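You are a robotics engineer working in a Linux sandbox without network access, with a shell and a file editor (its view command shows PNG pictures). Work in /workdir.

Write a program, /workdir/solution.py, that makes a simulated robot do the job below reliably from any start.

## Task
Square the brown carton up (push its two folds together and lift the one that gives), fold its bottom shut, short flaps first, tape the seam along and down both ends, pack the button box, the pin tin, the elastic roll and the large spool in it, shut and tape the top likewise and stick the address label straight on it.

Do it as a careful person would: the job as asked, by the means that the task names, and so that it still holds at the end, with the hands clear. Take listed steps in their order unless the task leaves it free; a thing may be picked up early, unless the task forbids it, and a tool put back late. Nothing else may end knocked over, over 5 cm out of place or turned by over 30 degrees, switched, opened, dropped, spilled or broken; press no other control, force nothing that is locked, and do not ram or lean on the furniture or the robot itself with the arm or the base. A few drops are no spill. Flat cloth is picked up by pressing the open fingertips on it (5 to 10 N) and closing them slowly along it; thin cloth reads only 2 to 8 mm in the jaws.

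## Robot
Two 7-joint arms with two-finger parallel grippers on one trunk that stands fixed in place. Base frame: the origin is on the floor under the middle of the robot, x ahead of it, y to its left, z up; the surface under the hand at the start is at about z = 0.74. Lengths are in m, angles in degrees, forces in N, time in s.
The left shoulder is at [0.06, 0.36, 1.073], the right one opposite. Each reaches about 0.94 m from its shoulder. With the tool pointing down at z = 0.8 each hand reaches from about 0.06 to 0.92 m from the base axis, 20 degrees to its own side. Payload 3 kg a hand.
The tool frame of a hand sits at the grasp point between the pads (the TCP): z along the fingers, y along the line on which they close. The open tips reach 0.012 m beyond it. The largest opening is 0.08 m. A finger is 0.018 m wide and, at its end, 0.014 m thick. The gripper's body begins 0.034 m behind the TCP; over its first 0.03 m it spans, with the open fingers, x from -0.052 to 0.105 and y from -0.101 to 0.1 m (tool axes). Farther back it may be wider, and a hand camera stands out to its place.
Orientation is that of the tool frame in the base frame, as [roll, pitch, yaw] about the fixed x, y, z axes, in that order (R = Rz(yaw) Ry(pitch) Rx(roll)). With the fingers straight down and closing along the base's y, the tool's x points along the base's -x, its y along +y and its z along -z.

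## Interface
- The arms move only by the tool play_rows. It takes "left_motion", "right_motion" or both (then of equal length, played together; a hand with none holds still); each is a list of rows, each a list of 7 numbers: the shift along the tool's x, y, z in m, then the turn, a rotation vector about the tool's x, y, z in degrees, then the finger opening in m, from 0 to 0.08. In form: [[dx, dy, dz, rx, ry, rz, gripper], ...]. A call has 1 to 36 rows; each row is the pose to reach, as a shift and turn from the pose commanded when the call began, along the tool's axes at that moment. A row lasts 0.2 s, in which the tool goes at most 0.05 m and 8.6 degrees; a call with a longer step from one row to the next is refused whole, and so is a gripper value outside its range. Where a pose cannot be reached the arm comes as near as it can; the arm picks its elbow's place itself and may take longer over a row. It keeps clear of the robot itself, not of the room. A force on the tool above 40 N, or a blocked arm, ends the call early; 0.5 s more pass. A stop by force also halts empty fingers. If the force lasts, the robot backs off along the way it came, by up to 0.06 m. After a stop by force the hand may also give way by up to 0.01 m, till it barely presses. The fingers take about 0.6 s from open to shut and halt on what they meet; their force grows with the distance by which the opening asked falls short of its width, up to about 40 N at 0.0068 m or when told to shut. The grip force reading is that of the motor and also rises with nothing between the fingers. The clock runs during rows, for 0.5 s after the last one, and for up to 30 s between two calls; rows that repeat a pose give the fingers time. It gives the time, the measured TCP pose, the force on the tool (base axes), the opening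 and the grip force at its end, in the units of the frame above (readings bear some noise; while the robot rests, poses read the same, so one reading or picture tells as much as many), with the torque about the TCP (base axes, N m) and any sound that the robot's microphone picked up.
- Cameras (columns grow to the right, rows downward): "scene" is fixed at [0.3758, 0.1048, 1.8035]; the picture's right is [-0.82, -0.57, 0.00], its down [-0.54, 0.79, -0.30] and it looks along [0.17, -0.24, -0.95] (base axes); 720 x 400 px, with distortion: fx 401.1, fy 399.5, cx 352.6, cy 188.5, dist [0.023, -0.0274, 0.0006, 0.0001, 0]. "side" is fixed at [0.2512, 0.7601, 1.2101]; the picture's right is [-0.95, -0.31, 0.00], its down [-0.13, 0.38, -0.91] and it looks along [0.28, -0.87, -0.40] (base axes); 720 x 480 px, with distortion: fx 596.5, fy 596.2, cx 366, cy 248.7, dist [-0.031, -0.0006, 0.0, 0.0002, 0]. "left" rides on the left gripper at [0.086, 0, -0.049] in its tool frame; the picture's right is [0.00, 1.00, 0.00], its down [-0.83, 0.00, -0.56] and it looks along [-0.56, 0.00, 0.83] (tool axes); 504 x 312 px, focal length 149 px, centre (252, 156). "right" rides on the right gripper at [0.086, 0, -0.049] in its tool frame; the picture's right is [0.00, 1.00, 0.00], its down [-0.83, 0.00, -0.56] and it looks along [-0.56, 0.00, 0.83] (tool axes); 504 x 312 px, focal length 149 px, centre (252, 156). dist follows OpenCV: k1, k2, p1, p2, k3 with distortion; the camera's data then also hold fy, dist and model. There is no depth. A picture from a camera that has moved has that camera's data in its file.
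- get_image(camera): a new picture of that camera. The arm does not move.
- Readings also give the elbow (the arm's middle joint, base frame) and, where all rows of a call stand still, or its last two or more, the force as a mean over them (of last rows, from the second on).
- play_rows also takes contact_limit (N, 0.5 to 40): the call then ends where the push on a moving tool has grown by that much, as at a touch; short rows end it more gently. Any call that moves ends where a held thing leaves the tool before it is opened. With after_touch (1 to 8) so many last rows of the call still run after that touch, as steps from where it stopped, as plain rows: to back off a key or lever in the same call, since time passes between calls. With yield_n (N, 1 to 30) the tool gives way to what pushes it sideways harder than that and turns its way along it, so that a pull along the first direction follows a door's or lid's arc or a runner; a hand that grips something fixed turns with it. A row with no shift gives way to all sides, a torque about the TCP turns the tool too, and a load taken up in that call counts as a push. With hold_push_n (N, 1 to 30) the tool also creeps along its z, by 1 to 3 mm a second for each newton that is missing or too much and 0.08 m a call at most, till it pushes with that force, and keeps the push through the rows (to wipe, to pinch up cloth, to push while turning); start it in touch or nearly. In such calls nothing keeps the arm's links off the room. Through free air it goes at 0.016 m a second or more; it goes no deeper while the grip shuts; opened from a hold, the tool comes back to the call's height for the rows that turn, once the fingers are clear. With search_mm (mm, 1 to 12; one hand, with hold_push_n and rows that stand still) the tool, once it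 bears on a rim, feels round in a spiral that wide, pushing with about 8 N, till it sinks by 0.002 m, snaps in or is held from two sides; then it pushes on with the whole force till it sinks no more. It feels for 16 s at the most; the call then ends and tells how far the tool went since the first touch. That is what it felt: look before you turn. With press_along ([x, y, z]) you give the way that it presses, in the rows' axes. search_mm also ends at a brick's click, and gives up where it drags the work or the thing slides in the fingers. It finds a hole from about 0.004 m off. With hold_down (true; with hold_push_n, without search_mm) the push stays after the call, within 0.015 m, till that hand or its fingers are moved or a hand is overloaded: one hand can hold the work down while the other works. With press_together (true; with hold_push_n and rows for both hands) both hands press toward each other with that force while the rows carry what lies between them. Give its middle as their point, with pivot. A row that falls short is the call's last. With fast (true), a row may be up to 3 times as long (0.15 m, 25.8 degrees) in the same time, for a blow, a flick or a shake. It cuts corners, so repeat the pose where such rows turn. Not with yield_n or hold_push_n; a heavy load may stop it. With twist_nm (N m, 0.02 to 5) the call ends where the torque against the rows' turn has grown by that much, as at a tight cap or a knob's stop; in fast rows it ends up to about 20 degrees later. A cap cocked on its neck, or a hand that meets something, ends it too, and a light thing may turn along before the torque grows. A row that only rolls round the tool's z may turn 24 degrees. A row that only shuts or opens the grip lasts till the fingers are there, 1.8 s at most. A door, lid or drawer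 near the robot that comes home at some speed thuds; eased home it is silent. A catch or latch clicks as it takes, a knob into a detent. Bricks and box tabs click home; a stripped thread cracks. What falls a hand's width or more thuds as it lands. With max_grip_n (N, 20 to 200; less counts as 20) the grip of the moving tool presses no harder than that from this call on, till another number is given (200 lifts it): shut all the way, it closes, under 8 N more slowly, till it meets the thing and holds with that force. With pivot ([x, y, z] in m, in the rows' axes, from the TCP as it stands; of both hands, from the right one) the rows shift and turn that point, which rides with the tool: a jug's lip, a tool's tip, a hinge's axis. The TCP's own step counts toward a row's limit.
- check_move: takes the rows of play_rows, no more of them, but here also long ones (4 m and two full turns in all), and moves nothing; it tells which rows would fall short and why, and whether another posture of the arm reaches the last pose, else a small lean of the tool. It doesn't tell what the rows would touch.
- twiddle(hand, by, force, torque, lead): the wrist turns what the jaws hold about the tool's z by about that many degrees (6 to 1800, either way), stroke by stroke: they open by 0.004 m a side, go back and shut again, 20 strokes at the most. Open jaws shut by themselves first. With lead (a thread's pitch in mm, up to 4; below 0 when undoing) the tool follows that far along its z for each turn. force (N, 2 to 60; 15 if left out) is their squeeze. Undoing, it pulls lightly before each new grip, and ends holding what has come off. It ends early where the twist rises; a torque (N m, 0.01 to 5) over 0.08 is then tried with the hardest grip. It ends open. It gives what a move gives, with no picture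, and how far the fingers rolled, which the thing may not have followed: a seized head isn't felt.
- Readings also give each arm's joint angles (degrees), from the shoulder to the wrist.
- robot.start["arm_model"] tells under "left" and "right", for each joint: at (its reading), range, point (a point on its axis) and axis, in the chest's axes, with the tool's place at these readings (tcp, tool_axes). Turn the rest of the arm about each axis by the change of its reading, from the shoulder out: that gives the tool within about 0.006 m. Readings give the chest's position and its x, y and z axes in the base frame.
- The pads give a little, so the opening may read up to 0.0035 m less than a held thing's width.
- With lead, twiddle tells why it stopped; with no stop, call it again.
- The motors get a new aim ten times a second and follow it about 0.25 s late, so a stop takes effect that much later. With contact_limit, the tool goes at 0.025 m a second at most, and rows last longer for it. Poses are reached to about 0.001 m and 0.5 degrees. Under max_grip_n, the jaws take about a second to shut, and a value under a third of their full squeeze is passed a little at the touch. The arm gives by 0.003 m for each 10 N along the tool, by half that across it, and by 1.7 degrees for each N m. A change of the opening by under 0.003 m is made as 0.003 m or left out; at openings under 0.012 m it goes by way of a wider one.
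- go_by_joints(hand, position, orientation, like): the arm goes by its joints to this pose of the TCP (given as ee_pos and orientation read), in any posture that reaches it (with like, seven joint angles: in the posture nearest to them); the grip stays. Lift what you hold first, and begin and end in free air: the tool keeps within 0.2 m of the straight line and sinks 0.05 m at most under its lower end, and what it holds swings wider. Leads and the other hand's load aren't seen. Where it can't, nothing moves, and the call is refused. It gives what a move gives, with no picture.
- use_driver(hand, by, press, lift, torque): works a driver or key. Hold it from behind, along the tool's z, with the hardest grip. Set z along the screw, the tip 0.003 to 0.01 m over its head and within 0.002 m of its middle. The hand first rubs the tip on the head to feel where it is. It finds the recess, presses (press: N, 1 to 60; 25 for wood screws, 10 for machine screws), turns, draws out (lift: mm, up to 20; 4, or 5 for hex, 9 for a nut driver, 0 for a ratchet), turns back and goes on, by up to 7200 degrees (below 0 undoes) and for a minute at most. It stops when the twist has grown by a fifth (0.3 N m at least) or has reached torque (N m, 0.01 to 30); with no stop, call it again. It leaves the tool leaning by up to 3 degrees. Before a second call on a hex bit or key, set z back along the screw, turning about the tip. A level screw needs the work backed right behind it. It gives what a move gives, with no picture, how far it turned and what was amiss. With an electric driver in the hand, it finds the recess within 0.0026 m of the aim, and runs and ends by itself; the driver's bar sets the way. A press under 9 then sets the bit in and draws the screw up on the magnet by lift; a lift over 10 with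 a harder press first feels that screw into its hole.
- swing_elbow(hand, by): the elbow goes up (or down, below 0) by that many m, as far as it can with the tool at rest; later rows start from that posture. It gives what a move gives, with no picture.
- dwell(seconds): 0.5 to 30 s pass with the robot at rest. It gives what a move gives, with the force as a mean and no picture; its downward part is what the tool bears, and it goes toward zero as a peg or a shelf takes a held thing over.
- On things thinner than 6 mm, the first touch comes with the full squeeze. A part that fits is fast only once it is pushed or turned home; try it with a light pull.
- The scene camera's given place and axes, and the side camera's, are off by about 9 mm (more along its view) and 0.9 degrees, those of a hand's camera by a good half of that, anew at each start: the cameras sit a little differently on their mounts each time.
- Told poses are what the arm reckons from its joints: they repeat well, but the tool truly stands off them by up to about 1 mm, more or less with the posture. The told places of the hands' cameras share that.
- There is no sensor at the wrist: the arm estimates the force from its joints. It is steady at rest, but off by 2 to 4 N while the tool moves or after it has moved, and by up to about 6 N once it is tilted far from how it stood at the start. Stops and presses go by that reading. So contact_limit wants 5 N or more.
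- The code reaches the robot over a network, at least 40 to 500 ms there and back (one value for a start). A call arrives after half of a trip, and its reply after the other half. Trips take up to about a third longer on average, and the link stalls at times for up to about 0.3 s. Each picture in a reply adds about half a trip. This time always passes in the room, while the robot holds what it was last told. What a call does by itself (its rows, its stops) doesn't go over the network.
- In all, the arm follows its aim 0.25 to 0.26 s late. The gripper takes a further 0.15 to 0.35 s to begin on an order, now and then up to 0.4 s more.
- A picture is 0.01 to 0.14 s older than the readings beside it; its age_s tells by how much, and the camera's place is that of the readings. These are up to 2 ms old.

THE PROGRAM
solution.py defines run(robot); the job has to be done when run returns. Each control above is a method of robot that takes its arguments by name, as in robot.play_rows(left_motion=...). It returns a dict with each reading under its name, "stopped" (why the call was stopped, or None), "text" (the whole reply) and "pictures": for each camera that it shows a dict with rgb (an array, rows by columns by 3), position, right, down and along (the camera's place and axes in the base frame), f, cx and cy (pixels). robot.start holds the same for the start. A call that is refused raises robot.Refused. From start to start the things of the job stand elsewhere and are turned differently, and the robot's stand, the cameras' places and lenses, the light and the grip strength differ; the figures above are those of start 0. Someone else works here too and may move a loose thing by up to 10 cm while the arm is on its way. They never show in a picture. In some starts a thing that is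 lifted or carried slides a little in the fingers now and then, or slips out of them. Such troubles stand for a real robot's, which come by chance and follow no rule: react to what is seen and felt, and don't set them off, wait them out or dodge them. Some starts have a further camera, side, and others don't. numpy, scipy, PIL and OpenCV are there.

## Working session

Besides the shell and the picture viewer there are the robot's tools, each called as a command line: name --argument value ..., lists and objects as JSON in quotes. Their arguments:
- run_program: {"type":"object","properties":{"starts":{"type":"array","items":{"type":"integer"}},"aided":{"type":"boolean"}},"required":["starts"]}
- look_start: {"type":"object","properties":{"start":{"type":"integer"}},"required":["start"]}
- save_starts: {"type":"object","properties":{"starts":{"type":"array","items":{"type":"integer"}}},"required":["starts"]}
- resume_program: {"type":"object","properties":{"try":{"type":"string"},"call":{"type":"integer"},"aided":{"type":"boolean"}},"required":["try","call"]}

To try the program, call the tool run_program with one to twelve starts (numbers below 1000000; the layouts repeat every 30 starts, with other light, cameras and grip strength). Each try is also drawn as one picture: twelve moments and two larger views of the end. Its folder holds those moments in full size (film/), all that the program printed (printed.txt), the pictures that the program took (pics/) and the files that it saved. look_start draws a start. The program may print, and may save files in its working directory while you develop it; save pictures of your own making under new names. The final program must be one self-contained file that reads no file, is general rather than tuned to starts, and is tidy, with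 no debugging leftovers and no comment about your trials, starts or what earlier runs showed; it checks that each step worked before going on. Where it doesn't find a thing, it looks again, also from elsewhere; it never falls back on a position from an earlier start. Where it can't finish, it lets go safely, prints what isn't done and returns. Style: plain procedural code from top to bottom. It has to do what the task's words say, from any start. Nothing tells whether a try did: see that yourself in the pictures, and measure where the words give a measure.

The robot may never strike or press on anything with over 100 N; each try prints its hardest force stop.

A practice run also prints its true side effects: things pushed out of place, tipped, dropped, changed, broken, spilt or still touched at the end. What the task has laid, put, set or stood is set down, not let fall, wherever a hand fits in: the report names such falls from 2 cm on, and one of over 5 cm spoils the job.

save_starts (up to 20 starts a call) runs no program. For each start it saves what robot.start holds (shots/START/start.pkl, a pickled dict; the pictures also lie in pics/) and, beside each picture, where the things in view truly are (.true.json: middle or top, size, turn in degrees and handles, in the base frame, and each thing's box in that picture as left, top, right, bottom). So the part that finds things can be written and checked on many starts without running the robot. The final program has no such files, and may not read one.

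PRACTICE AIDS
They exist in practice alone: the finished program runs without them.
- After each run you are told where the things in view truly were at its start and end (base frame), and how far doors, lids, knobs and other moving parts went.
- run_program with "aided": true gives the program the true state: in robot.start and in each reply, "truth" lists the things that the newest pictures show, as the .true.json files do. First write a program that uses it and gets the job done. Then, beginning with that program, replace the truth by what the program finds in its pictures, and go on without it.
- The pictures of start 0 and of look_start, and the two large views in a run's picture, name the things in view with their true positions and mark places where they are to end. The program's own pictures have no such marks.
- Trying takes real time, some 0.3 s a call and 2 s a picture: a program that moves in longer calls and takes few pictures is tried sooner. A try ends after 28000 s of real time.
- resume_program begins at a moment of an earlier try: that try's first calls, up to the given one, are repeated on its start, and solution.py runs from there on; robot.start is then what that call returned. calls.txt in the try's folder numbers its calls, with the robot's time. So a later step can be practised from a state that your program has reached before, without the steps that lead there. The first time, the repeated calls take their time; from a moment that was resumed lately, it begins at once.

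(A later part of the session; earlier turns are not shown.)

View /workdir/w/a.png

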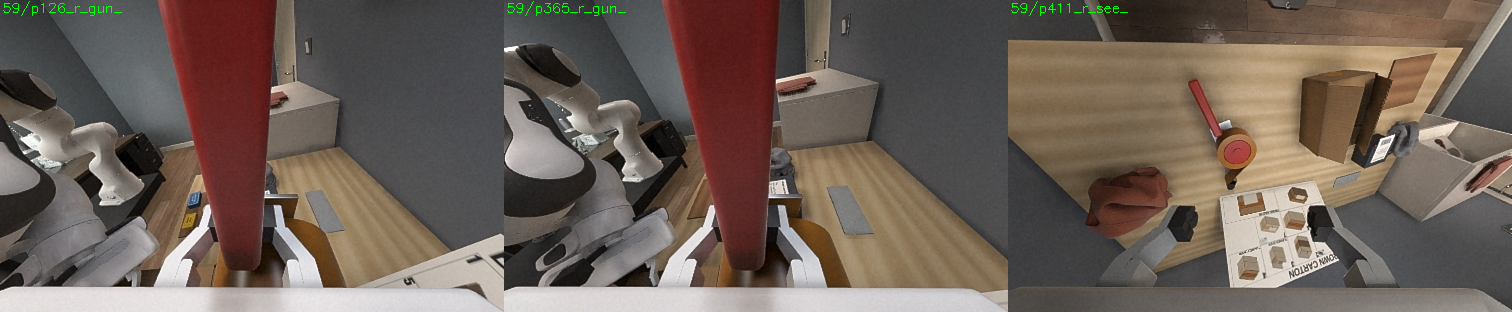

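```bash
cd /workdir; wc -l src/*.py; cat src/60_tape.py
```

```text
  266 src/10_base.py
  290 src/20_vision.py
  175 src/30_things.py
  216 src/40_finding.py
  225 src/50_carton.py
  216 src/60_tape.py
  151 src/70_pack.py
   68 src/80_label.py
  153 src/90_run.py
 1760 total
# ---------------------------------------------------------------- taping

ROLLER = vec(-0.178, -0.034, -0.004)      # in the tool's axes
END = HALF_LONG + CARD / 2

# For each way that the gun may lie: where its handle is gripped, from its middle with the roller ahead, and its width.
HANDLE = {"tape gun": (vec(-0.038, -0.0172, 0.025), 0.022), "gun, upside down": (vec(-0.085, 0.0172, 0.025), 0.022),
          "gun, plate on the left": (vec(-0.11, 0, 0.023), 0.033),
          "gun, plate on the right": (vec(-0.11, 0, 0.023), 0.033)}

# How it is tipped a quarter further: how far to the left of its place, and the hand's rises and angles, shut and open.
TIPPING = {"gun, plate on the left": (-0.055, [(0.04, -42)], []), "gun, plate on the right": (0.015, [(0.04, 42)], []),
           "gun, upside down": (0.01, [(0.04, 25), (0.06, 50), (0.069, 76)], [(0.03, 42), (0.025, 10)])}


def gun_grip(form, rise):
    return placed(HANDLE[form][0] + rise * Z, S[form]), down(S[form][2])


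def rolled(p, R, steps):
    """Waypoints that raise the hand from a pose and roll it about the gun's handle, by each (rise, angle)."""
    return [(p + rise * Z, rot(-R[:, 0], angle) @ R) for rise, angle in steps]


def taping_place(square_x):
    """Where the carton is taped: turned so that the gun reaches both ends, its handle clear of the shoulder.

    At square_x from the robot it stands square.
    """
    x, y, _ = S["tape spot"]
    x = max(x, min(S["edge"] + 0.243, 0.53 + 1.2 * (-0.2 - y)))
    return vec(x, y, min(13 - 170 * max(0, -0.2 - y), (square_x - x) / 0.0036))


def gun_carry_pose():
    return at(S["tape spot"] + vec(-0.08, -0.2, 0), 1.08), rot(X, 90) @ down(0)


def gun_pose(height, s, rise, swing):
    """The roller s beyond the carton's middle and rise over its top, the gun swung away by swing."""
    across = heading(S["carton"][2] + 90)
    R = rot(across, -swing) @ frame(across, Z)
    return placed(vec(s, 0, height + CARD / 2 + rise), S["carton"]) - R @ ROLLER, R


def gun_seat():
    """How wide the handle shows under the camera, and how sharply it seems to end in each of the lowest rows."""
    view = look("right")
    red = view["maps"][map_of("red"), :, 130:375] > 0
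    middle = 130 + int(np.median(np.r_[np.nonzero(red[170:215])[1], 122]))
    tone = np.log(cv2.GaussianBlur(view["rgb"], (0, 0), 0.8) + 10)
    steps = abs(tone[-75:] - tone[-77:-2]).max(2)
    only_narrow = np.median(steps[:, middle - 110:middle + 110], 1) < 0.08
    return red[20:120].sum(1).mean(), np.median(steps[:, middle - 12:middle + 13], 1) * only_narrow


def sits_alike(before, now):
    end = np.argmax(before[1])
    ends_alike = before[1][end] < 0.25 or now[1][max(end - 7, 0):end + 3].max() >= 0.6 * now[1].max()
    return ends_alike and abs(now[0] - before[0]) < 0.14 * before[0]


def grip_gun(form):
    """Comes down on the handle and shuts the fingers. Tells whether they hold it; if not, they are clear again."""
    size = HANDLE[form][1]
    go("right", *gun_grip(form, 0.045), size + 0.028, step=0.02)
    if not go("right", *gun_grip(form, 0), step=0.015, hold=1, may_stop=True):
        go("right", opening=0.0, hold=5)
        if abs(width("right") - size) < 0.2 * size:
            return True
        go("right", opening=size + 0.028, hold=4)
    shift("right", 0.1 * Z)
    return False


def tip_gun(form):
    """Draws the gun to its place by the handle and tips it a quarter over, towards lying on its plate."""
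    if grip_gun(form):
        (aside, tilt, back), home = TIPPING[form], S["tape gun"]
        p, R = placed(HANDLE[form][0] + aside * Y, home), down(home[2])
        move(right=[(place_of("right") + 0.012 * Z, None)] + rolled(p, R, [(0.012, 0)] + tilt),
             step=0.008, turn=3, hold=1, may_stop=True)
        go("right", opening=0.075, hold=4)
        if back:
            move(right=rolled(p - 0.014 * R[:, 1], R, back), step=0.008, turn=4, may_stop=True)
        shift("right", -0.06 * turn_of("right")[:, 2], step=0.01, may_stop=True)


def find_lost_gun():
    """Looks for the gun, and lays it on its plate if it has come to lie otherwise."""
    S["picked"].pop("right", None)
    for _ in range(5):
        form = look_around("right", "tape gun")
        if form != "tape gun":
            form = close_in("right", form, gun_grip, (0.2, 0.13))
        if form == "tape gun":
            return
        tip_gun(form)
    raise Trouble("the tape gun does not lie down flat")


def take_gun():
    """Grips the gun and lifts it. Returns how it sat in the fingers.

    Lying flat, the heavy head twists the handle between the pads, so the hand starts gently and rolls over at once.
    """
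    for _ in range(4):
        if close_in("right", "tape gun", gun_grip, (0.16, 0.07)) != "tape gun":
            find_lost_gun()
        elif grip_gun("tape gun"):
            seat = gun_seat()
            S["tape gun"] = S.setdefault("gun's place", S["tape gun"])
            S["picked"]["right"] = gun_grip("tape gun", 0)
            move(right=rolled(*S["pose"]["right"], ((0.004, 0), (0.019, 12), (0.049, 32), (0.089, 52))),
                 step=0.005, turn=4)
            return seat
    raise Trouble("the tape gun's handle does not come between the fingers")


def bring_gun(height):
    """Brings the gun to the carton's far wall, and grips it anew if it has slid in the fingers on the way."""
    for _ in range(5):
        way = [gun_carry_pose(), gun_pose(height, 0.1, 0.13, 30), gun_pose(height, END + 0.04, 0.06, -12)]
        try:
            seat = take_gun()
            move(right=way[0], step=0.02)
            move(right=way[1:], step=0.03)
            if sits_alike(seat, gun_seat()):
                return
            move(right=way[::-1], step=0.03)
            put_back("right")
        except Lost:
            find_lost_gun()
            see_held_carton(height)
    raise Trouble("the tape gun keeps slipping")


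def seam_is_taped(views, height):
    pieces = [grid(0.012, 0.008, height + CARD / 2) + s * X for s in np.linspace(-0.08, 0.08, 5)]
    return all(scores(views, (patch(piece, "tape"), []), S["carton"])[0] > 0.1 for piece in pieces)


def tape_seam(height):
    """Lays a strip up the far wall, along the seam and down the near wall, while the left hand holds the flaps.

    Tells whether the tape was heard to run from the far wall on, in one piece.
    """
    along = heading(S["carton"][2])

    def gun(*values):
        return gun_pose(height, *values)

    def corner(side, angle, swing, radius):
        s, c = np.sin(np.radians(angle)), np.cos(np.radians(angle))
        return gun(side * (END - 0.003 + (radius + 0.003) * s), -0.003 + (radius + 0.003) * c, swing)

    def holder(*values):
        return holding_pose(height, *values)

    def hold_down(where, push):
        for rise in (-0.0075, -0.01, -0.012, -0.014):
            if go("left", *holder(*where, rise), step=0.005, hold=1, may_stop=True) or force("left")[2] > push:
                return

    def roll(poses, normal, gap, last_gap, step):
        """Rolls through poses, functions of the roller's gap, closing in till it pushes or pries the jaws."""
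        free, jaws = force("right") @ normal, width("right")
        for pose in poses:
            go("right", *pose(gap), step=0.004, hold=1)
            while force("right") @ normal - free < 4.5 and width("right") < jaws + 0.0005 and gap > last_gap:
                gap -= step
                go("right", *pose(gap), hold=1)
        return gap

    def roll_on_wall(side, rises, swing, gap):
        poses = [lambda gap, rise=rise: gun(side * (END + gap), rise, swing) for rise in rises]
        return roll(poses, side * along, gap, -0.008, 0.0015)

    def cut(gap, free):
        """Swings the gun upright, the roller on the near wall, until the blade parts the tape."""
        for swing in (42, 37, 32, 27, 22):
            go("right", *gun(-END - gap, -0.049, swing), step=0.012, turn=4, hold=1)
            while "snap" not in S["heard"] and (free - force("right")) @ along < 3 and gap > -0.008:
                gap -= 0.0015
                go("right", *gun(-END - gap, -0.049, swing), hold=1)
            if "snap" in S["heard"]:
                return swing
        raise Trouble("the tape does not cut")

    on_seam, beside_seam = (-0.062, 0, -47, 40), (0.0, 0.055, -90, 35)
    S["heard"] = ""
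    hold_down(on_seam, 13)
    go("right", *gun(END + 0.025, -0.048, -22), step=0.03)
    gap = roll_on_wall(1, (-0.048, -0.03, -0.008), -30, 0.008)
    started = "rip" in S["heard"]
    move(right=[corner(1, a, -a / 3, np.interp(a, (0, 90), (0.012, gap + 0.003))) for a in (72, 54, 36, 18, 0)],
         step=0.004, turn=4, hold=1)
    low = roll([lambda gap: gun(END - 0.011, gap, 0)], Z, 0.011, 0.001, 0.001)
    go("right", *gun(0.015, low - 0.0005, 12), step=0.008, hold=1)

    move(left=[holder(*on_seam, 0.03), holder(-0.062, 0.1, -60, 40, 0.05), holder(0, 0.1, -90, 35, 0.04),
               holder(*beside_seam, 0.01)], step=0.02)
    hold_down(beside_seam, 16)

    move(right=[gun(0.015 - (END + 0.012) * share, low - depth, 12 + 43 * share)
                for share, depth in ((0.25, 0.0032), (0.5, 0.0048), (0.75, 0.0057), (1, 0.006))], step=0.008, hold=1)
    move(right=[corner(-1, a, 55 + a / 3, 0.014) for a in (30, 60, 90)] + [gun(-END - 0.014, -0.011, 85)],
         step=0.005, turn=4, hold=1)
    free = force("right")
    gap = roll_on_wall(-1, (-0.011, -0.024, -0.037, -0.049), 82, 0.007)
    whole, S["heard"] = started and "snap" not in S["heard"], ""
    swing = cut(gap + 0.002, free)
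    move(right=[gun(-END - 0.04, -0.049, swing), gun(-END - 0.05, 0.08, swing)], step=0.015)
    move(left=[holder(*beside_seam, 0.03), holder(0, 0.15, -90, 45, 0.15)], step=0.02)
    go("right", *gun_carry_pose(), step=0.02)
    return whole
```

```bash
cd /workdir; cat src/10_base.py; cat src/90_run.py; cat w/full.py
```

```text
"""Set up a flat carton, tape its bottom, pack four notions in it, tape its top and label it."""
import re

import cv2
import numpy as np
from scipy.optimize import least_squares
from scipy.spatial.transform import Rotation

X, Y, Z = np.eye(3)
HANDS = ("left", "right")
SIDE = {"left": 1, "right": -1}

TABLE = 0.74
TIP = 0.012                      # the fingertips reach this far beyond the TCP
HALF_LONG, HALF_SHORT = 0.102, 0.072   # from the carton's middle to the mid-planes of its walls
WALL, FLAP, CARD = 0.101, 0.07, 0.0035
UPRIGHT, BOTTOM_UP = 0.105, 0.172      # the height of the long flaps' hinges, either way up
HOME = (0, 5, 0, 125, 0, 50, 0)          # joint angles with the elbow up and the tool down
ASIDE = np.array([0.42, 0.45, 1.1])      # where the left hand leaves the whole table to the right one

# The robot, its last reply, the poses and openings last commanded, and what has been found so far.
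S = {}


class Trouble(Exception):
    """A step did not work."""


class Lost(Trouble):
    """What a hand held has left its fingers."""


# ---------------------------------------------------------------- geometry

def vec(*values):
    return np.array(values, float)


def unit(v):
    return np.asarray(v, float) / np.linalg.norm(v)


def rot(axis, degrees):
    return Rotation.from_rotvec(unit(axis) * np.radians(degrees)).as_matrix()


def heading(yaw):
    return vec(np.cos(np.radians(yaw)), np.sin(np.radians(yaw)), 0)


def wrap(angle, period=360):
    return (angle + period / 2) % period - period / 2


def at(p, z):
    return vec(p[0], p[1], z)


def frame(z, x):
    z = unit(z)
    x = unit(x - z * (x @ z))
    return np.c_[x, np.cross(z, x), z]


def aim(yaw, slope):
    """The tool pointing towards yaw, slope degrees below the horizon, its camera on top."""
    return rot(Z, yaw) @ rot(Y, slope) @ frame(X, Z)


def down(yaw=0):
    """The tool pointing straight down, its camera looking towards yaw."""
    return rot(Z, yaw) @ frame(-Z, -X)


def angle_between(A, B):
    return np.degrees(Rotation.from_matrix(A.T @ B).magnitude())


def yaw_of(direction):
    return np.degrees(np.arctan2(direction[1], direction[0]))


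def wrist_turn(hand, A, B):
    """The turn about the upright from A to B that stays within the wrist's range; 0 unless both point down."""
    if max(A[2, 2], B[2, 2]) > -0.8:
        return 0.0
    middle = -65 * SIDE[hand]
    return wrap(yaw_of(-B[:, 0]) - middle) - wrap(yaw_of(-A[:, 0]) - middle)


def blend(hand, a, b, share):
    spin = wrist_turn(hand, a[1], b[1])
    rest = Rotation.from_matrix(a[1].T @ rot(Z, -spin) @ b[1]).as_rotvec()
    return a[0] + (b[0] - a[0]) * share, rot(Z, spin * share) @ a[1] @ Rotation.from_rotvec(rest * share).as_matrix()


def fingertips(R, opening):
    """The outer corners of the two fingertips, from the TCP."""
    return np.array([[x, y * (opening / 2 + 0.014), TIP] for x in (0.009, -0.009) for y in (1, -1)]) @ R.T


def lowest_point(R, opening):
    corners = fingertips(R, opening)
    return corners[corners[:, 2] < corners[:, 2].min() + 1e-4].mean(0)


# ---------------------------------------------------------------- moving

def measured(hand):
    reply = S["reply"]
    return (np.array(reply[hand + "_ee_pos"]),
            Rotation.from_euler("xyz", reply[hand + "_orientation"], degrees=True).as_matrix())


def force(hand):
    return np.array(S["reply"][hand + "_force"])


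def width(hand):
    return S["reply"][hand + "_width"]


def place_of(hand):
    return S["pose"][hand][0]


def turn_of(hand):
    return S["pose"][hand][1]


def take_reply(reply):
    S["reply"] = reply
    S["heard"] += " ".join(line for line in reply["text"].split("\n") if line.startswith("heard"))


def plan_rows(paths, step, turn):
    """Cuts the hands' lists of waypoints (position, orientation[, opening]) into rows of equal number."""
    now = {hand: S["pose"][hand] for hand in paths}
    opening = dict(S["opening"])
    rows = {hand: [] for hand in paths}
    for i in range(max(len(path) for path in paths.values())):
        goal, count = {}, 1
        for hand, path in paths.items():
            p, R, *grip = path[min(i, len(path) - 1)]
            goal[hand] = (now[hand][0] if p is None else p, now[hand][1] if R is None else R)
            opening[hand] = grip[0] if grip else opening[hand]
            A, B = now[hand][1], goal[hand][1]
            spin = wrist_turn(hand, A, B)
            count = max(count, np.linalg.norm(goal[hand][0] - now[hand][0]) / step,
                        (abs(spin) + angle_between(rot(Z, spin) @ A, B)) / turn)
        count = int(np.ceil(count - 1e-6))
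        for hand in paths:
            rows[hand] += [blend(hand, now[hand], goal[hand], k / count) + (opening[hand],)
                           for k in range(1, count + 1)]
        now = goal
    return rows


def catch_up(hand, rows):
    """The rows, cut down to a row's longest step, for a hand that has fallen behind them."""
    last, cut = S["pose"][hand], []
    for p, R, grip in rows:
        share = 1 / max(1, np.linalg.norm(p - last[0]) / 0.049, angle_between(last[1], R) / 8.3)
        last = blend(hand, last, (p, R), share)
        cut.append(last + (grip,))
    return cut


def move(left=None, right=None, step=0.045, turn=8.0, hold=0, may_stop=False, **options):
    """Takes the hands through their waypoints together. Tells whether it was stopped, where it may be."""
    paths = {hand: path if isinstance(path, list) else [path]
             for hand, path in zip(HANDS, (left, right)) if path is not None}
    rows = {hand: r + r[-1:] * hold for hand, r in plan_rows(paths, step, turn).items()}
    total, first = len(next(iter(rows.values()))), 0
    while first < total:
        end = first + 1
        while end < min(total, first + 36) and all(angle_between(turn_of(h), rows[h][end][1]) < 170 for h in rows):
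            end += 1
        motions = {}
        for hand in rows:
            p0, R0 = S["pose"][hand]
            motions[hand + "_motion"] = [
                np.r_[R0.T @ (p - p0), np.degrees(Rotation.from_matrix(R0.T @ R).as_rotvec()), grip].tolist()
                for p, R, grip in rows[hand][first:end]]
        take_reply(S["robot"].play_rows(**motions, **options))
        stopped = S["reply"]["stopped"]
        if stopped or "is now the measured one" in S["reply"]["text"]:
            S["pose"] = {hand: measured(hand) for hand in HANDS}
        slip = re.search(r"row (\d+) \((left|right) hand\): the held thing left", S["reply"]["text"])
        if slip and slip[2] not in S["picked"] and not S["lifted"]:
            # A flap has slid off the fingers, as it may.
            return move(**{hand: rows[hand][first + int(slip[1]) - 1:] for hand in rows}, may_stop=may_stop, **options)
        short = dict(re.findall(r"(left|right) hand out of reach.*?row (\d+)", S["reply"]["text"]))
        end = min([end] + [first + int(row) for row in short.values()])
        for hand in rows:
            p, R, S["opening"][hand] = rows[hand][end - 1]
            if hand in short and not stopped and np.linalg.norm(measured(hand)[0] - p) > 0.012:
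                stopped = "a pose is out of reach"
            S["pose"][hand] = measured(hand) if stopped or hand in short else (p, R)
            if hand in short:
                rows[hand][end:] = catch_up(hand, rows[hand][end:])
        if stopped and not may_stop:
            raise (Lost if "left the tool" in stopped else Trouble)(stopped)
        if stopped:
            return True
        first = end
    return False


def go(hand, p=None, R=None, opening=None, **options):
    return move(**{hand: (p, R) if opening is None else (p, R, opening)}, **options)


def shift(hand, by, **options):
    return go(hand, place_of(hand) + by, **options)


def both(poses, **options):
    """Moves through a list of {hand: waypoint}."""
    return move(**{hand: [pose[hand] for pose in poses] for hand in HANDS}, **options)


def touch(hand, by, limit=6, step=0.003):
    """Moves until something is felt."""
    if not shift(hand, by, step=step, contact_limit=limit, may_stop=True):
        raise Trouble(f"the {hand} hand felt nothing where it should have")


def reach(hand, p, R, posture=HOME):
    """Goes through free air by the joints, so that the arm ends near a known posture."""
    orientation = Rotation.from_matrix(R).as_euler("xyz", degrees=True)
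    try:
        take_reply(S["robot"].go_by_joints(hand=hand, position=p.tolist(), orientation=orientation.tolist(),
                                           like=list(posture)))
    except S["robot"].Refused:
        go(hand, p, R)
    else:
        S["pose"][hand] = measured(hand)
        if S["reply"]["stopped"]:
            raise (Lost if "left the tool" in S["reply"]["stopped"] else Trouble)(S["reply"]["stopped"])


def within_reach(hand, p):
    """Whether the hand, pointing down, gets to a place over the table."""
    return np.hypot(p[0] - 0.06, p[1] - 0.36 * SIDE[hand]) < 0.79


def put_back(hand):
    """Sets what the hand holds down where it was picked up."""
    p, R = S["picked"][hand]
    move(**{hand: [(p + 0.1 * Z, R), (p + 0.03 * Z, R)]}, step=0.02)
    go(hand, p, R, step=0.003, hold=1, contact_limit=10, may_stop=True)
    del S["picked"][hand]
    go(hand, opening=min(width(hand) + 0.028, 0.08), hold=4, max_grip_n=200)
    go(hand, p + 0.1 * Z, R, step=0.02)


def wait(seconds):
    take_reply(S["robot"].dwell(seconds=seconds))


def begin(robot):
    S.update(robot=robot, reply=robot.start, heard="", wood={}, picked={}, lifted=False, waiting=list(ITEMS))
    S["mount"] = {hand: np.zeros(6) for hand in HANDS}
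    S["pose"] = {hand: measured(hand) for hand in HANDS}
    S["opening"] = {hand: 0.08 for hand in HANDS}
# ---------------------------------------------------------------- the job

def find_things():
    survey()
    plan_places()


def open_carton():
    rest("left")
    for _ in range(5):
        drag_flat()
        see_carton(THINGS["flat carton"])
        off = S["carton"] - S["flat spot"]
        if np.hypot(*off[:2]) < 0.02 and abs(off[2]) < 3.5:
            break
    else:
        raise Trouble("the flat carton does not slide to its place")
    opened = 0
    for _ in range(3):
        square_up(opened)
        opened = see_tube()
        if opened > 70:
            return
    raise Trouble("the carton does not stay square")


def turn_bottom_up():
    tip_over(HALF_LONG + CARD / 2, (-0.02, 0.042), -25, (0.0735, 0.155, 0.1205))
    S["carton"] = at(S["carton"], 90)
    see_carton(carton(BOTTOM_UP, 0, 0))


def swing_to(height, short, goal):
    for _ in range(3):
        swing_round(height, goal)
        see_carton(carton(height, 0, short))
        off = S["carton"] - goal
        if np.hypot(*off[:2]) < 0.012 and abs(off[2]) < 6:
            return
    raise Trouble("the carton does not slide to its place")


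def fold_shut(height, square_x):
    fold_short_flaps(height)
    see_carton(carton(height, 0, 50))
    for _ in range(3):
        crease_short_flaps(height)
        views = see_carton(carton(height, 0, 85))
        if flap_angles(views, height, 0, 85, X).min() >= 78:
            break
    else:
        raise Trouble("the short flaps do not stay down")
    swing_to(height, 85, taping_place(square_x))
    shut_long_flaps(height)


def tape_shut(height):
    for attempt in range(3):
        if attempt:
            shut_long_flaps(height)
        bring_gun(height)
        whole = False
        try:
            whole = tape_seam(height)
            put_back("right")
        except Lost:
            find_lost_gun()
            take_gun()
            put_back("right")
        del S["gun's place"]
        if seam_is_taped(see_carton(carton(height, 90, 90)), height) and (whole or attempt == 2):
            return
    raise Trouble("the tape does not cover the seam")


def turn_upright():
    tip_over(HALF_SHORT + CARD / 2, (-0.02, 0.02), -25, (0.1205, 0.172, 0.104))
    tip_over(HALF_SHORT + CARD / 2, (-0.03, 0.02), -80, (0.104, 0.132, 0.0535))
    see_carton(carton(UPRIGHT, 0, 0))


def pack_all():
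    farthest = PACKING["button box"][3]
    if not within_reach("left", S["carton"] + farthest) and within_reach("left", S["pack spot"] + farthest):
        swing_to(UPRIGHT, 0, S["pack spot"])
    spread_long_flaps()
    see_carton(carton(UPRIGHT, -87, 0))
    hand = "left" if within_reach("left", S["carton"] + farthest - 0.005 * X) else "right"
    if hand == "right":
        go("left", ASIDE)
    shares = {}
    for name in ITEMS * 2:
        if name in S["waiting"]:
            shares = pack(hand, name, shares)
    if S["waiting"]:
        raise Trouble(f"the fingers do not get round the {S['waiting'][0]}")
    see_carton(carton(UPRIGHT, -87, 0))


def stand_flaps_up():
    go("left", ASIDE)
    for side in (-1, 1):
        raise_long_flap(side)
    see_carton(carton(UPRIGHT, 0, 0))
    swing_to(UPRIGHT, 0, at(S["spot"], 90))


def stick_label():
    take_label()
    lay_label()
    if not label_is_straight(see_carton(carton(UPRIGHT, 90, 90))):
        raise Trouble("the label is not to be seen lying straight on the carton")


def let_go():
    """Sets down what the hands hold, opens them and lifts them clear."""
    if S["lifted"]:
        move(**{hand: (place_of(hand) - 0.15 * Z, None) for hand in HANDS}, step=0.004, contact_limit=8, may_stop=True)
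        move(**{hand: (place_of(hand) + 0.04 * SIDE[hand] * Y, None) for hand in HANDS}, step=0.005, may_stop=True)
    for hand in HANDS:
        if hand not in S["picked"]:
            go(hand, opening=max(width(hand), 0.03), hold=3, may_stop=True)
        go(hand, at(place_of(hand), max(place_of(hand)[2], 1.03)), step=0.02, may_stop=True)
    for hand in list(S["picked"]):
        go(hand, at(S["picked"][hand][0], 1.0), S["picked"][hand][1], step=0.02)
        put_back(hand)


STEPS = (("finding the things", find_things),
         ("squaring the carton up", open_carton),
         ("turning it bottom up", turn_bottom_up),
         ("folding its bottom shut", lambda: fold_shut(BOTTOM_UP, 0.601)),
         ("taping its bottom", lambda: tape_shut(BOTTOM_UP)),
         ("turning it upright", turn_upright),
         ("packing", pack_all),
         ("standing its flaps up", stand_flaps_up),
         ("folding its top shut", lambda: fold_shut(UPRIGHT, 0.579)),
         ("taping its top", lambda: tape_shut(UPRIGHT)),
         ("labelling", stick_label))


def run(robot):
    begin(robot)
    for done, (_, step) in enumerate(STEPS):
        try:
            step()
        except (Trouble, robot.Refused) as trouble:
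            print(f"Stopped: {trouble}. Not done: {', '.join(name for name, _ in STEPS[done:])}.")
            try:
                let_go()
            except (Trouble, robot.Refused) as trouble:
                print(f"The hands could not be cleared: {trouble}.")
            return
"""dev wrapper: runs the steps with logging, checkpoints and vision errors against the truth"""
from head import *
import head,traceback,time,os
TN={'tape gun':'red tape gun','label':'address label','board':'notions board'}
def thing_truth(T,n):
    if n=='fallen spool': n='large spool'
    if n=='flat carton':
        t=T.get('brown carton')
        return t and vec(*(np.array(t['centre'])+0.07*heading(t['yaw']))[:2],t['yaw']+90)
    t=T.get(TN.get(n,n))
    return t and vec(*t['centre'][:2],t['yaw']+90*(n=='label'))
def carton_truth(T,near):
    t=T.get('brown carton')
    if not t: return None
    c=np.array(t['centre'])
    if c[2]<0.75:
        w=[x['now'] for n,x in T.items() if n.endswith('wall') and 'now' in x];a=min(min(x,180-x) for x in w) if w else 0
        return vec(*(c+0.072*np.cos(np.radians(a))*heading(t['yaw']))[:2],near[2]+wrap(t['yaw']+90-near[2],180))
    d=heading(t['yaw']+90);return vec(*(c+d*0.072*np.sign((at(near,0)-at(c,0))@d))[:2],near[2]+wrap(t['yaw']-near[2],180))
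def err(p,t):
    if t is None: return '?'
    d=p-t;return '%.1f,%.1f,%.1f°'%(d[0]*1e3,d[1]*1e3,wrap(d[2],180))
def hook(fix):
    f0=m.fit;a0=m.flap_angles
    def fit(views,thing,pose,span,turn):
        p,s=f0(views,thing,pose,span,turn);n=[k for k,v in m.THINGS.items() if v[0].shape==thing[0].shape and np.allclose(v[0][:,:2],thing[0][:,:2])]
        caller=sys._getframe(1).f_code.co_name
        T=head.spy.truth;t=thing_truth(T,n[0]) if n else carton_truth(T,p)
        dev.log(f'   FIT {n[0] if n else "carton"} {caller} {np.round(p,3)} s={s:.2f} err={err(p,t)}',dev.tline(head.spy))
        if fix and t is not None and not n and caller!='find':
            d=p-t;d[2]=wrap(d[2],180)
            if s<m.GOOD-0.1 or np.hypot(*d[:2])>0.009 or abs(d[2])>5: print('FIXED',head.spy.n,round(s,2),err(p,t));return p-d,1
        return p,s
    def flap_angles(*a):
        r=a0(*a);dev.log('   FLAPS',r);return r
    def logged(name):
        f=getattr(m,name)
        def g(*a):
            r=f(*a);dev.log('   VAL',name,{k:round(float(r[k]),3) for k in('blue','yellow','grey')} if isinstance(r,dict) else (int(r[0]),int(np.argmax(r[1])),round(float(r[1].max()),2)) if name=='gun_seat' else r);return r
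        setattr(m,name,g)
    for n in('gun_seat','colours_in_carton','sits_alike','tape_seam','seam_is_taped'): logged(n)
    m.fit=fit;m.flap_angles=flap_angles
def go_on(robot,cp=None,first=0,last=99,fix=True):
    spy=setup(robot,cp);hook(fix)
    for i,(name,step) in enumerate(m.STEPS):
        if not first<=i<=last: continue
        try: step()
        except (m.Trouble,robot.Refused) as e:
            print('TROUBLE in',name,'call',spy.n,':',str(e)[:200],[f'{f.name}:{f.lineno}' for f in traceback.extract_tb(e.__traceback__)][1:4]);shot('trouble',*HANDS);break
        if i==0: dev.log('   SURVEY edge %.3f '%S['edge'],' | '.join(n+' '+err(S[n],thing_truth(spy.truth,n)) for n in (*m.AREAS,*m.ITEMS)),{k:S[k] for k in('flat spot','spot','tape spot')})
        pickle_cp(spy,i+1)
    print('cps',cps,'t=%.0f'%S['reply']['time'])
cps={}
def pickle_cp(spy,i):
    import pickle
    pickle.dump({k:v for k,v in S.items() if k!='robot'}|{'_truth':spy.truth,'_n':spy.n},open(f'cp_{i}.pkl','wb'));cps[i]=spy.n;dev.log('=== checkpoint',i,spy.n)
```

```bash
cd /workdir; cat w/wall.py; cat w/tp.py; python w/tp.py 102 48 59 71 61 77 | cut -c1-220
```

```text
import re,sys
def show(s,a):
    o=[];on=False;car=None
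    for l in open(f'/workdir/runs/{s.replace(".","_start")}/log.txt'):
        if 'FIT carton see_held' in l and not on: e=re.search(r'err=(\S+)',l)[1]
        m=re.match(r'#(\d+) t=\d+ (\w+):(\d+) R\[ *(\S+) +(\S+) +([^\]]+)\] F\[ *(-?\d+) +(-?\d+) +(-?\d+)\] w([\d.]+)',l)
        if not m or int(m[1])<a: continue
        if on and m[2]=='tape_seam' and len(o)>1 and o[-1][0]=='|': pass
        on=True;h=re.search(r'heard: ([a-z, ]+)',l);c=re.search(r' C\[([\d.]+),',l)
        o.append(('|' if m[2]=='tape_seam' else '')+f'{m[4][2:]}/{m[6].strip()[2:]}:{m[7]},{m[9]}'+(''.join(x.strip()[0].replace('s','S') for x in h[1].split(',')) if h else '')+(f'(C{c[1][2:]})' if c and c[1]!=car else ''))
        if c: car=c[1]
        if sum(x[0]=='|' for x in o)==2: break
    print(s,a,'err',e,' '.join(o))
for x in sys.argv[1:]:
    s,a=x.split(':');show(s,int(a))
"""tp.py run: one line per taping pass"""
import glob,re,sys
for d in sorted(glob.glob(f'/workdir/runs/{sys.argv[1]}_start*')):
    if len(sys.argv)>2 and d[-2:] not in sys.argv[2:]: continue
    o=''
    for l in open(d+'/log.txt'):
        m=re.match(r'#(\d+) t=\d+ (\w+):(\d+) ',l)
        if m and m[2] in('tape_seam','roll','cut') and ' R[' in l:
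            if not o: o=f'{d[-2:]} #{m[1]} '
            h=re.search(r'heard: ([a-z, ]+)',l);w=re.search(r' w([\d.]+)',l)[1];F=re.search(r'F\[ *(-?\d+) +(-?\d+) +(-?\d+)',l)
            s=''.join(x.strip()[0].replace('s','S') for x in h[1].split(',')) if h else ''
            o+={'tape_seam':f' T({F[3]},{w[1:]})','roll':'.','cut':'c'}[m[2]]+s
        if 'VAL tape_seam' in l: o+=' '+l.split()[-1][0]
        if 'VAL seam_is' in l: print(o,l.split()[-1][0]);o=''
    if o: print(o)
48 #128  T(-2,2.0)..r..... T(-2,2.0)..Sr T(5,2.0)rrr T(1,2.4)rrrr T(-2,2.0).r.r....r.ccccccS T(-2,3.0) T(-2,3.0) F T
48 #194  T(-2,2.0)......r T(-3,2.0).....r T(8,2.0)rrr T(4,2.6)rrrr T(-4,2.0).r.r...rcccccccS T(-2,3.2) T(-2,3.2) T T
48 #442  T(-2,2.0)....... T(-2,2.0)....... T(9,2.0) T(2,2.6) T(-2,2.0).....crcccccccS T(-2,3.4) T(-2,3.4) F F
48 #517  T(-2,2.0)..r.Sr.SrSr. T(-2,2.0).......Sr. T(5,2.0)rrr T(2,2.0)rrrr T(-1,2.0)...r...r.rcSr T(-4,3.2)S T(-3,2.0) F T
48 #584  T(-2,2.0)......r..SrSr.Sr. T(-2,2.0).......Sr T(1,2.0)rrr T(2,2.2)rrrr T(-1,2.0).r...r.rcSr T(-2,3.2)S T(-2,3.2) F T
59 #128  T(-6,1.8).r...r.r. T(-6,1.8)..r T(4,1.8)rr T(0,2.2)rrrrr T(-6,1.8).r.r..rccccS T(-7,1.8) T(-6,1.8) T T
59 #368  T(-5,1.8)....... T(-6,1.8)...... T(1,1.8) T(3,2.2) T(-6,1.8)....crcccccS T(-8,1.8) T(-8,1.8) F F
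59 #438  T(-5,1.8).....r
61 #128  T(-4,1.8).r..r..r. T(-4,1.8)r..... T(6,1.8)rrr T(7,2.1)rrrr T(-3,1.8).r..r...rccccccS T(-6,1.8) T(-4,1.8) T T
61 #395  T(-5,1.8)....r.r T(-5,1.8).........r T(5,1.8)rr T(6,2.1)rrrrr T(-3,1.8).r.r..rcSrSr T(-5,1.8)S T(-3,1.8) T T
71 #145  T(-9,1.9)..r.... T(-9,1.9)Sr. T(-6,1.9)rrr T(-4,2.3)rrrr T(-8,1.9).r..r..r.cccccccS T(-9,3.5) T(-8,3.5) F T
71 #209  T(-7,1.9)...r... T(-8,1.9).....Sr T(3,1.9)rrr T(-3,2.8)rrrr T(-8,1.9)...r..rcccccccS T(-7,3.3) T(-8,3.3) F T
71 #278  T(-7,1.9).r...... T(-9,1.9)....Sr T(2,1.9)rrr T(-4,2.4)rrr T(-8,1.9).r.r..rccccccS T(-8,3.1) T(-8,3.1) F T
71 #533  T(-8,1.9)..r.... T(-8,1.9).....Sr T(0,1.9)rrr T(-2,2.6)rrrr T(-10,1.9).r..r...rcSr T(-8,3.5)S T(-9,3.5) F T
71 #598  T(-8,1.9).r...... T(-7,1.9)Sr... T(-1,1.9)rr T(-5,2.4)rrrr T(-7,1.9).r.r.r.SrcrcccccS T(-11,3.3) T(-10,3.3) F T
71 #665  T(-9,1.9)...r... T(-9,1.9).....Sr T(1,1.9)rrr T(-4,2.4)rrrr T(-8,1.9).r.r..rcSr T(-9,3.3)S T(-8,3.3) F T
77 #145  T(-7,1.8).r.r.r T(-8,1.8)...r T(3,1.8)rrr T(2,2.1)rrrr T(-6,1.8).r..r.......r....ccccS T(-7,1.8) T(-8,1.8) T T
77 #403  T(-7,1.8)..r.r...r T(-7,1.8)......r T(2,1.8)rr T(0,2.1)rrrr T(-7,1.8).r.r...crSr T(-7,1.8)S T(-6,1.8) T T
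```

```bash
cd /workdir; cat src/50_carton.py
```

```text
# ---------------------------------------------------------------- the carton's shape

def drag_flat():
    """Slides the flat carton to its place, square to the robot, under the open right fingertips."""
    def grip_yaw():
        yaw = np.clip(0, -40 - min(turn(), 0), 120 - max(turn(), 0))
        return yaw + wrap(S["flat carton"][2] - yaw, 90)

    def turn():
        """The hand turns a little further than the carton, which lags behind."""
        wanted = -wrap(S["flat carton"][2] - 20, 180) - 20
        return wanted + np.clip(0.2 * wanted, -3.5, 3.5)

    S["flat carton"] = S["carton"]
    close_in("right", "flat carton", lambda name, rise: (at(S[name], TABLE + rise), down(grip_yaw())),
             (0.16, 0.035), "left")
    middle, goal, start_yaw = S["flat carton"], S["flat spot"], grip_yaw()
    go("right", at(middle, TABLE + 0.035), down(start_yaw), step=0.02)
    touch("right", -0.022 * Z)
    low = place_of("right")[2] - 0.004
    go("right", at(middle, low), step=0.002, hold=1)
    move(right=[(at(middle + (goal - middle) * min(1, 1.4 * s) + 0.022 * np.sin(np.pi * s) * X, low),
                 down(start_yaw + turn() * s)) for s in np.linspace(0, 1, 11)[1:]], step=0.015, turn=4, hold=1)
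    shift("right", 0.03 * Z, step=0.01)
    S["carton"] = goal


def square_up(opened):
    """Pushes the two folds together, lifts the right one and bends the tube over so that it stays square."""
    x, fold = S["carton"][0], S["carton"][1] + 0.102 + 0.069 * np.cos(np.radians(opened))
    room = float(np.clip(fold - (S["left limit"] - 0.155), 0, 0.12))

    def stop(y, lean, z):
        R = rot(X, -lean) @ down(-90)
        tip = vec(x, y, TABLE + z + 0.0012 + 0.018 * np.sin(np.radians(lean)))
        return tip - R @ vec(-0.009, 0, TIP), R, 0.0

    def lifter(y, a, more=0.0, press=1.0):
        wall = rot(X, -a) @ -Y
        corner = vec(x, y - 0.202, TABLE + CARD) + 0.14 * wall
        squeeze = np.interp(a, (0, 5, 10, 17, 30, 45, 78, 100),
                            (0.012, 0.025 + more, 0.026 + more, 0.0205, 0.006, 0.003, 0.002, 0))
        load = np.interp(a, (55, 75, 105, 130), (0, 0.0045, 0.005, 0.002))
        R = rot(X, -np.interp(a, (32, 72), (8, 45))) @ down(90)
        contact = vec(-0.009, 0, TIP - np.interp(a, (0, 10, 45), (0.002, 0.0055, 0.012)))
        return corner + press * (squeeze * Y - load * wall) - R @ contact, R, 0.0

    def both_at(a, more=0.0, gap=0.0):
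        y = fold - room * np.interp(a, (max(opened, 36), max(opened, 36) + 16), (0, 1))
        lean, z = np.interp(a, (50, 64, 78), (0, 27, 29)), np.interp(a, (24, 34, 64, 78), (0, 0.003, 0.003, 0.007))
        return {"left": stop(y + 0.45 * gap, lean, z), "right": lifter(y - gap, a, more)}

    first = max(opened - 8, 0)
    clear = both_at(first, gap=0.026)
    both([{hand: (p + rise * Z, R, 0.0) for hand, (p, R, _) in clear.items()} for rise in (0.2, 0.03)])
    for more in (0.0, 0.003, 0.005, None):
        both([clear], step=0.008)
        if more is None:
            raise Trouble("the carton's folds do not give")
        both([both_at(first)], step=0.004, hold=1)
        if opened:
            break
        if not both([both_at(a, more) for a in np.arange(1, 31, 1.5)], hold=2, may_stop=True):
            if force("left")[1] - force("right")[1] < 32:
                break
            both([both_at(a) for a in (25, 20, 15, 10, 5, 0)])
    both([both_at(a) for a in np.arange(first or 32, 79, 2)], step=0.009, turn=4, hold=1, may_stop=True)
    fold -= room
    press = np.interp(force("right")[2], (17, 33), (1, 0.4))
    both([{"left": stop(fold + np.interp(a, (80, 96), (0, 0.018)), 29, 0.007), "right": lifter(fold, a, press=press)}
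          for a in range(80, 97, 2)], step=0.009, turn=4, hold=1, may_stop=True)
    for waypoint in (stop(fold + 0.04, 29, 0.02), stop(fold + 0.07, 27, 0.12), stop(fold + 0.16, 0, 0.3)):
        move(left=waypoint, step=0.03, may_stop=True)
    move(right=[lifter(fold, a, press=press) for a in range(98, 135, 3)], hold=12, may_stop=True)
    move(right=[lifter(fold, a, press=-0.5) for a in range(126, 81, -4)]
         + [(lifter(fold, 82)[0] + vec(0, -0.02, 0.05), None)])
    S["carton"] = vec(x, fold - 0.11, 0)


def wall_hold(middle, yaw, reach, roll, offset):
    """Both hands' fingertips on two opposite walls, which face left and right of the heading yaw."""
    across = heading(yaw + 90)
    up = rot(across, roll) @ Z
    poses = {}
    for hand in HANDS:
        outward = SIDE[hand] * across
        R = frame(-outward * np.cos(np.radians(14)) - up * np.sin(np.radians(14)), up)
        poses[hand] = (middle + offset + outward * reach - R @ vec(0.009, 0, TIP), R, 0.03)
    return poses


def tip_over(half_width, grip, roll, heights):
    """Lifts the carton between both hands and turns it a quarter forwards.

    grip is where the fingertips lie, ahead of and above the walls' middle; heights are those of
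    that middle over the table before, during and after the turn.
    """
    def pose(p, height, heading_now, angle, gap):
        offset = rot(Z, heading_now) @ rot(Y, angle) @ vec(grip[0], 0, grip[1])
        return wall_hold(at(p, TABLE + height), heading_now, half_width + gap, roll + angle, offset)

    middle, yaw, goal, goal_yaw = S["carton"], S["carton"][2], S["spot"], 0
    before, during, after = heights
    squeeze = -0.005
    above = pose(middle, before + 0.17, yaw, 0, 0.05)
    both([{hand: (above[hand][0], rot(X, -SIDE[hand] * 50) @ down(0), 0.03) for hand in HANDS}]
         * bool(turn_of("left")[2, 2] < -0.8) + [above, pose(middle, before + 0.03, yaw, 0, 0.025)])
    both([pose(middle, before, yaw, 0, 0.012)], step=0.02)
    both([pose(middle, before, yaw, 0, squeeze)], step=0.004, hold=1)
    S["lifted"] = True
    both([pose(middle, before + 0.01, yaw, 0, squeeze)], step=0.005)
    both([pose(middle, during, yaw, 0, squeeze)]
         + [pose(middle + (goal - middle) * s, during, yaw + (goal_yaw - yaw) * s, 90 * s, squeeze)
            for s in np.linspace(0, 1, 16)[1:]]
         + [pose(goal, after + 0.008, goal_yaw, 90, squeeze)], step=0.02)
    both([pose(goal, after - 0.001, goal_yaw, 90, squeeze)], step=0.003, hold=1)
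    S["lifted"] = False
    both([pose(goal, after - 0.001, goal_yaw, 90, 0.012)], step=0.004)
    both([pose(goal, after + 0.02, goal_yaw, 90, 0.025), pose(goal, after + 0.14, goal_yaw, 90, 0.05)], may_stop=True)
    S["carton"] = goal


def on_flap(hinge, outward, angle, radius, R, gap=0.0, opening=0.0):
    """The leading fingertip on the outer face of a flap that is turned in by angle, radius from its hinge."""
    s, c = np.sin(np.radians(angle)), np.cos(np.radians(angle))
    along, normal = Z * c - outward * s, outward * c + Z * s
    corners = fingertips(R, opening)
    leading = corners.mean(0) - np.sign(R[:, 1] @ outward) * opening / 2 * R[:, 1]
    return (hinge + along * (radius - leading @ along)
            + normal * (CARD / 2 + gap - (corners @ normal).min()), R, opening)


def fold_short_flaps(height):
    """Folds in the two short flaps, on the left and the right, together, so that the carton stays put."""
    middle, yaw, hinge_height = S["carton"], S["carton"][2] - 90, TABLE + height - 0.004

    def pose(angle, gap=0.0, rise=0.0):
        poses = {}
        for hand in HANDS:
            outward = SIDE[hand] * heading(yaw + 90)
            R = rot(heading(yaw), -SIDE[hand] * 48) @ down(yaw)
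            poses[hand] = on_flap(at(middle, hinge_height + rise) + outward * HALF_LONG, outward, angle, 0.045, R, gap)
        return poses

    both([pose(0, 0.04, 0.09), pose(0, 0.02)])
    both([pose(a) for a in np.linspace(0, 105, 16)], step=0.007, hold=5)
    both([pose(a) for a in np.linspace(105, 40, 7)] + [pose(30, 0.02, 0.03), pose(0, 0.04, 0.09)], step=0.02)


def holding_pose(height, along, across, direction, slope, rise):
    """The left fingertips, spread, on the carton's top; direction and slope tell how the hand points."""
    R = aim(S["carton"][2] + direction, slope)
    p = placed(vec(along, across, height + CARD / 2 + rise), S["carton"])
    return p - lowest_point(R, 0.06), R, 0.06


def shut_long_flaps(height):
    """Folds in both long flaps and leaves the left hand astride the seam, holding them down."""
    def pose(hand, angle, gap=0.0, rise=0.0):
        yaw = S["carton"][2]
        R = rot(heading(yaw), -SIDE[hand] * 55) @ down(yaw - SIDE[hand] * 90)
        hinge = placed(vec(0.025, SIDE[hand] * HALF_SHORT, height + rise), S["carton"])
        return on_flap(hinge, SIDE[hand] * heading(yaw + 90), angle, 0.055, R, gap)

    def poses(*values):
        return {hand: pose(hand, *values) for hand in HANDS}

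    def sweep(angle, gap=0.0, rise=0.0):
        hinge, yaw = placed(vec(-0.066, HALF_SHORT, height + rise), S["carton"]), S["carton"][2]
        return on_flap(hinge, heading(yaw + 90), angle, 0.05, aim(yaw - 47, 40), gap, 0.06)

    for tighter in (0.002, 0.004, None):
        both([poses(0, 0.05, 0.09), poses(0, 0.03)])
        if not both([poses(a) for a in np.linspace(0, 96, 16)], step=0.007, hold=10, may_stop=True):
            break
        if tighter is None:
            raise Trouble("the long flaps jam")
        # A short flap that stands up a little wedges the long ones.
        both([poses(0, 0.03, 0.01), poses(0, 0.05, 0.09)], step=0.02)
        see_carton(carton(height, 0, 85))
        crease_short_flaps(height, tighter)
        see_carton(carton(height, 0, 85))
    move(left=[pose("left", a) for a in (80, 60, 40, 20)] + [pose("left", 0, 0.05, 0.1)], step=0.02)
    reach("left", *sweep(0, 0.04, 0.1)[:2], (41, 34, -2, 111, 126, 19, -2))
    move(left=[sweep(10, 0.02, 0.02), sweep(20, 0.005)])
    move(left=[sweep(a) for a in range(25, 90, 8)]
         + [holding_pose(height, -0.062, v, -47, 40, h) for v, h in ((0.03, 0.002), (0, 0.002), (0, -0.01))],
         step=0.007, hold=1)
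    move(right=[pose("right", 90, 0.02), pose("right", 0, 0.05, 0.1)], step=0.02)
    see_held_carton(height)


def crease_short_flaps(height, tighter=0.0):
    """Bends each short flap far in, between the right fingers astride its wall, so that it stays down."""
    middle, yaw, hinge_height = S["carton"], wrap(S["carton"][2] - 140, 180) + 50, TABLE + height - 0.004
    across, R = heading(yaw + 90), down(yaw)
    go("right", at(middle - 0.036 * heading(yaw), hinge_height + 0.12), R, 0.042)
    for side in (1, -1):
        wall = middle + side * HALF_LONG * across - 0.036 * heading(yaw)
        astride, low = wall - side * 0.011 * across, hinge_height - 0.014
        go("right", at(astride, hinge_height + 0.065), R, 0.042)
        go("right", at(astride, low + 0.016), step=0.012)
        go("right", at(astride, low), step=0.005, hold=1)
        for inward, opening in ((0.013, 0.03), (0.007 - tighter / 2, 0.018 - tighter)):
            go("right", at(wall - side * inward * across, low), opening=opening, hold=3, may_stop=True)
        wait(1.5)
        go("right", at(astride, low), opening=0.042, hold=3)
        go("right", at(astride, hinge_height + 0.065), step=0.02)


def swing_round(height, goal):
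    """Turns and slides the standing carton by a long flap."""
    def pose(share, rise):
        now = S["carton"] + (goal - S["carton"]) * share
        return placed(vec(0, HALF_SHORT, height + FLAP - 0.014 + rise), now), down(now[2])

    go("right", *pose(0, 0.06), 0.05)
    go("right", *pose(0, 0), step=0.02)
    go("right", opening=0.0, hold=4)
    if not 0.001 < width("right") < 0.008:
        raise Trouble("the long flap is not between the fingers")
    move(right=[pose(s, 0.001) for s in np.linspace(0, 1, 16)] + [pose(1, 0)], step=0.012, hold=2)
    go("right", opening=0.04, hold=3)
    go("right", *pose(1, 0.06))
    S["carton"] = goal
```

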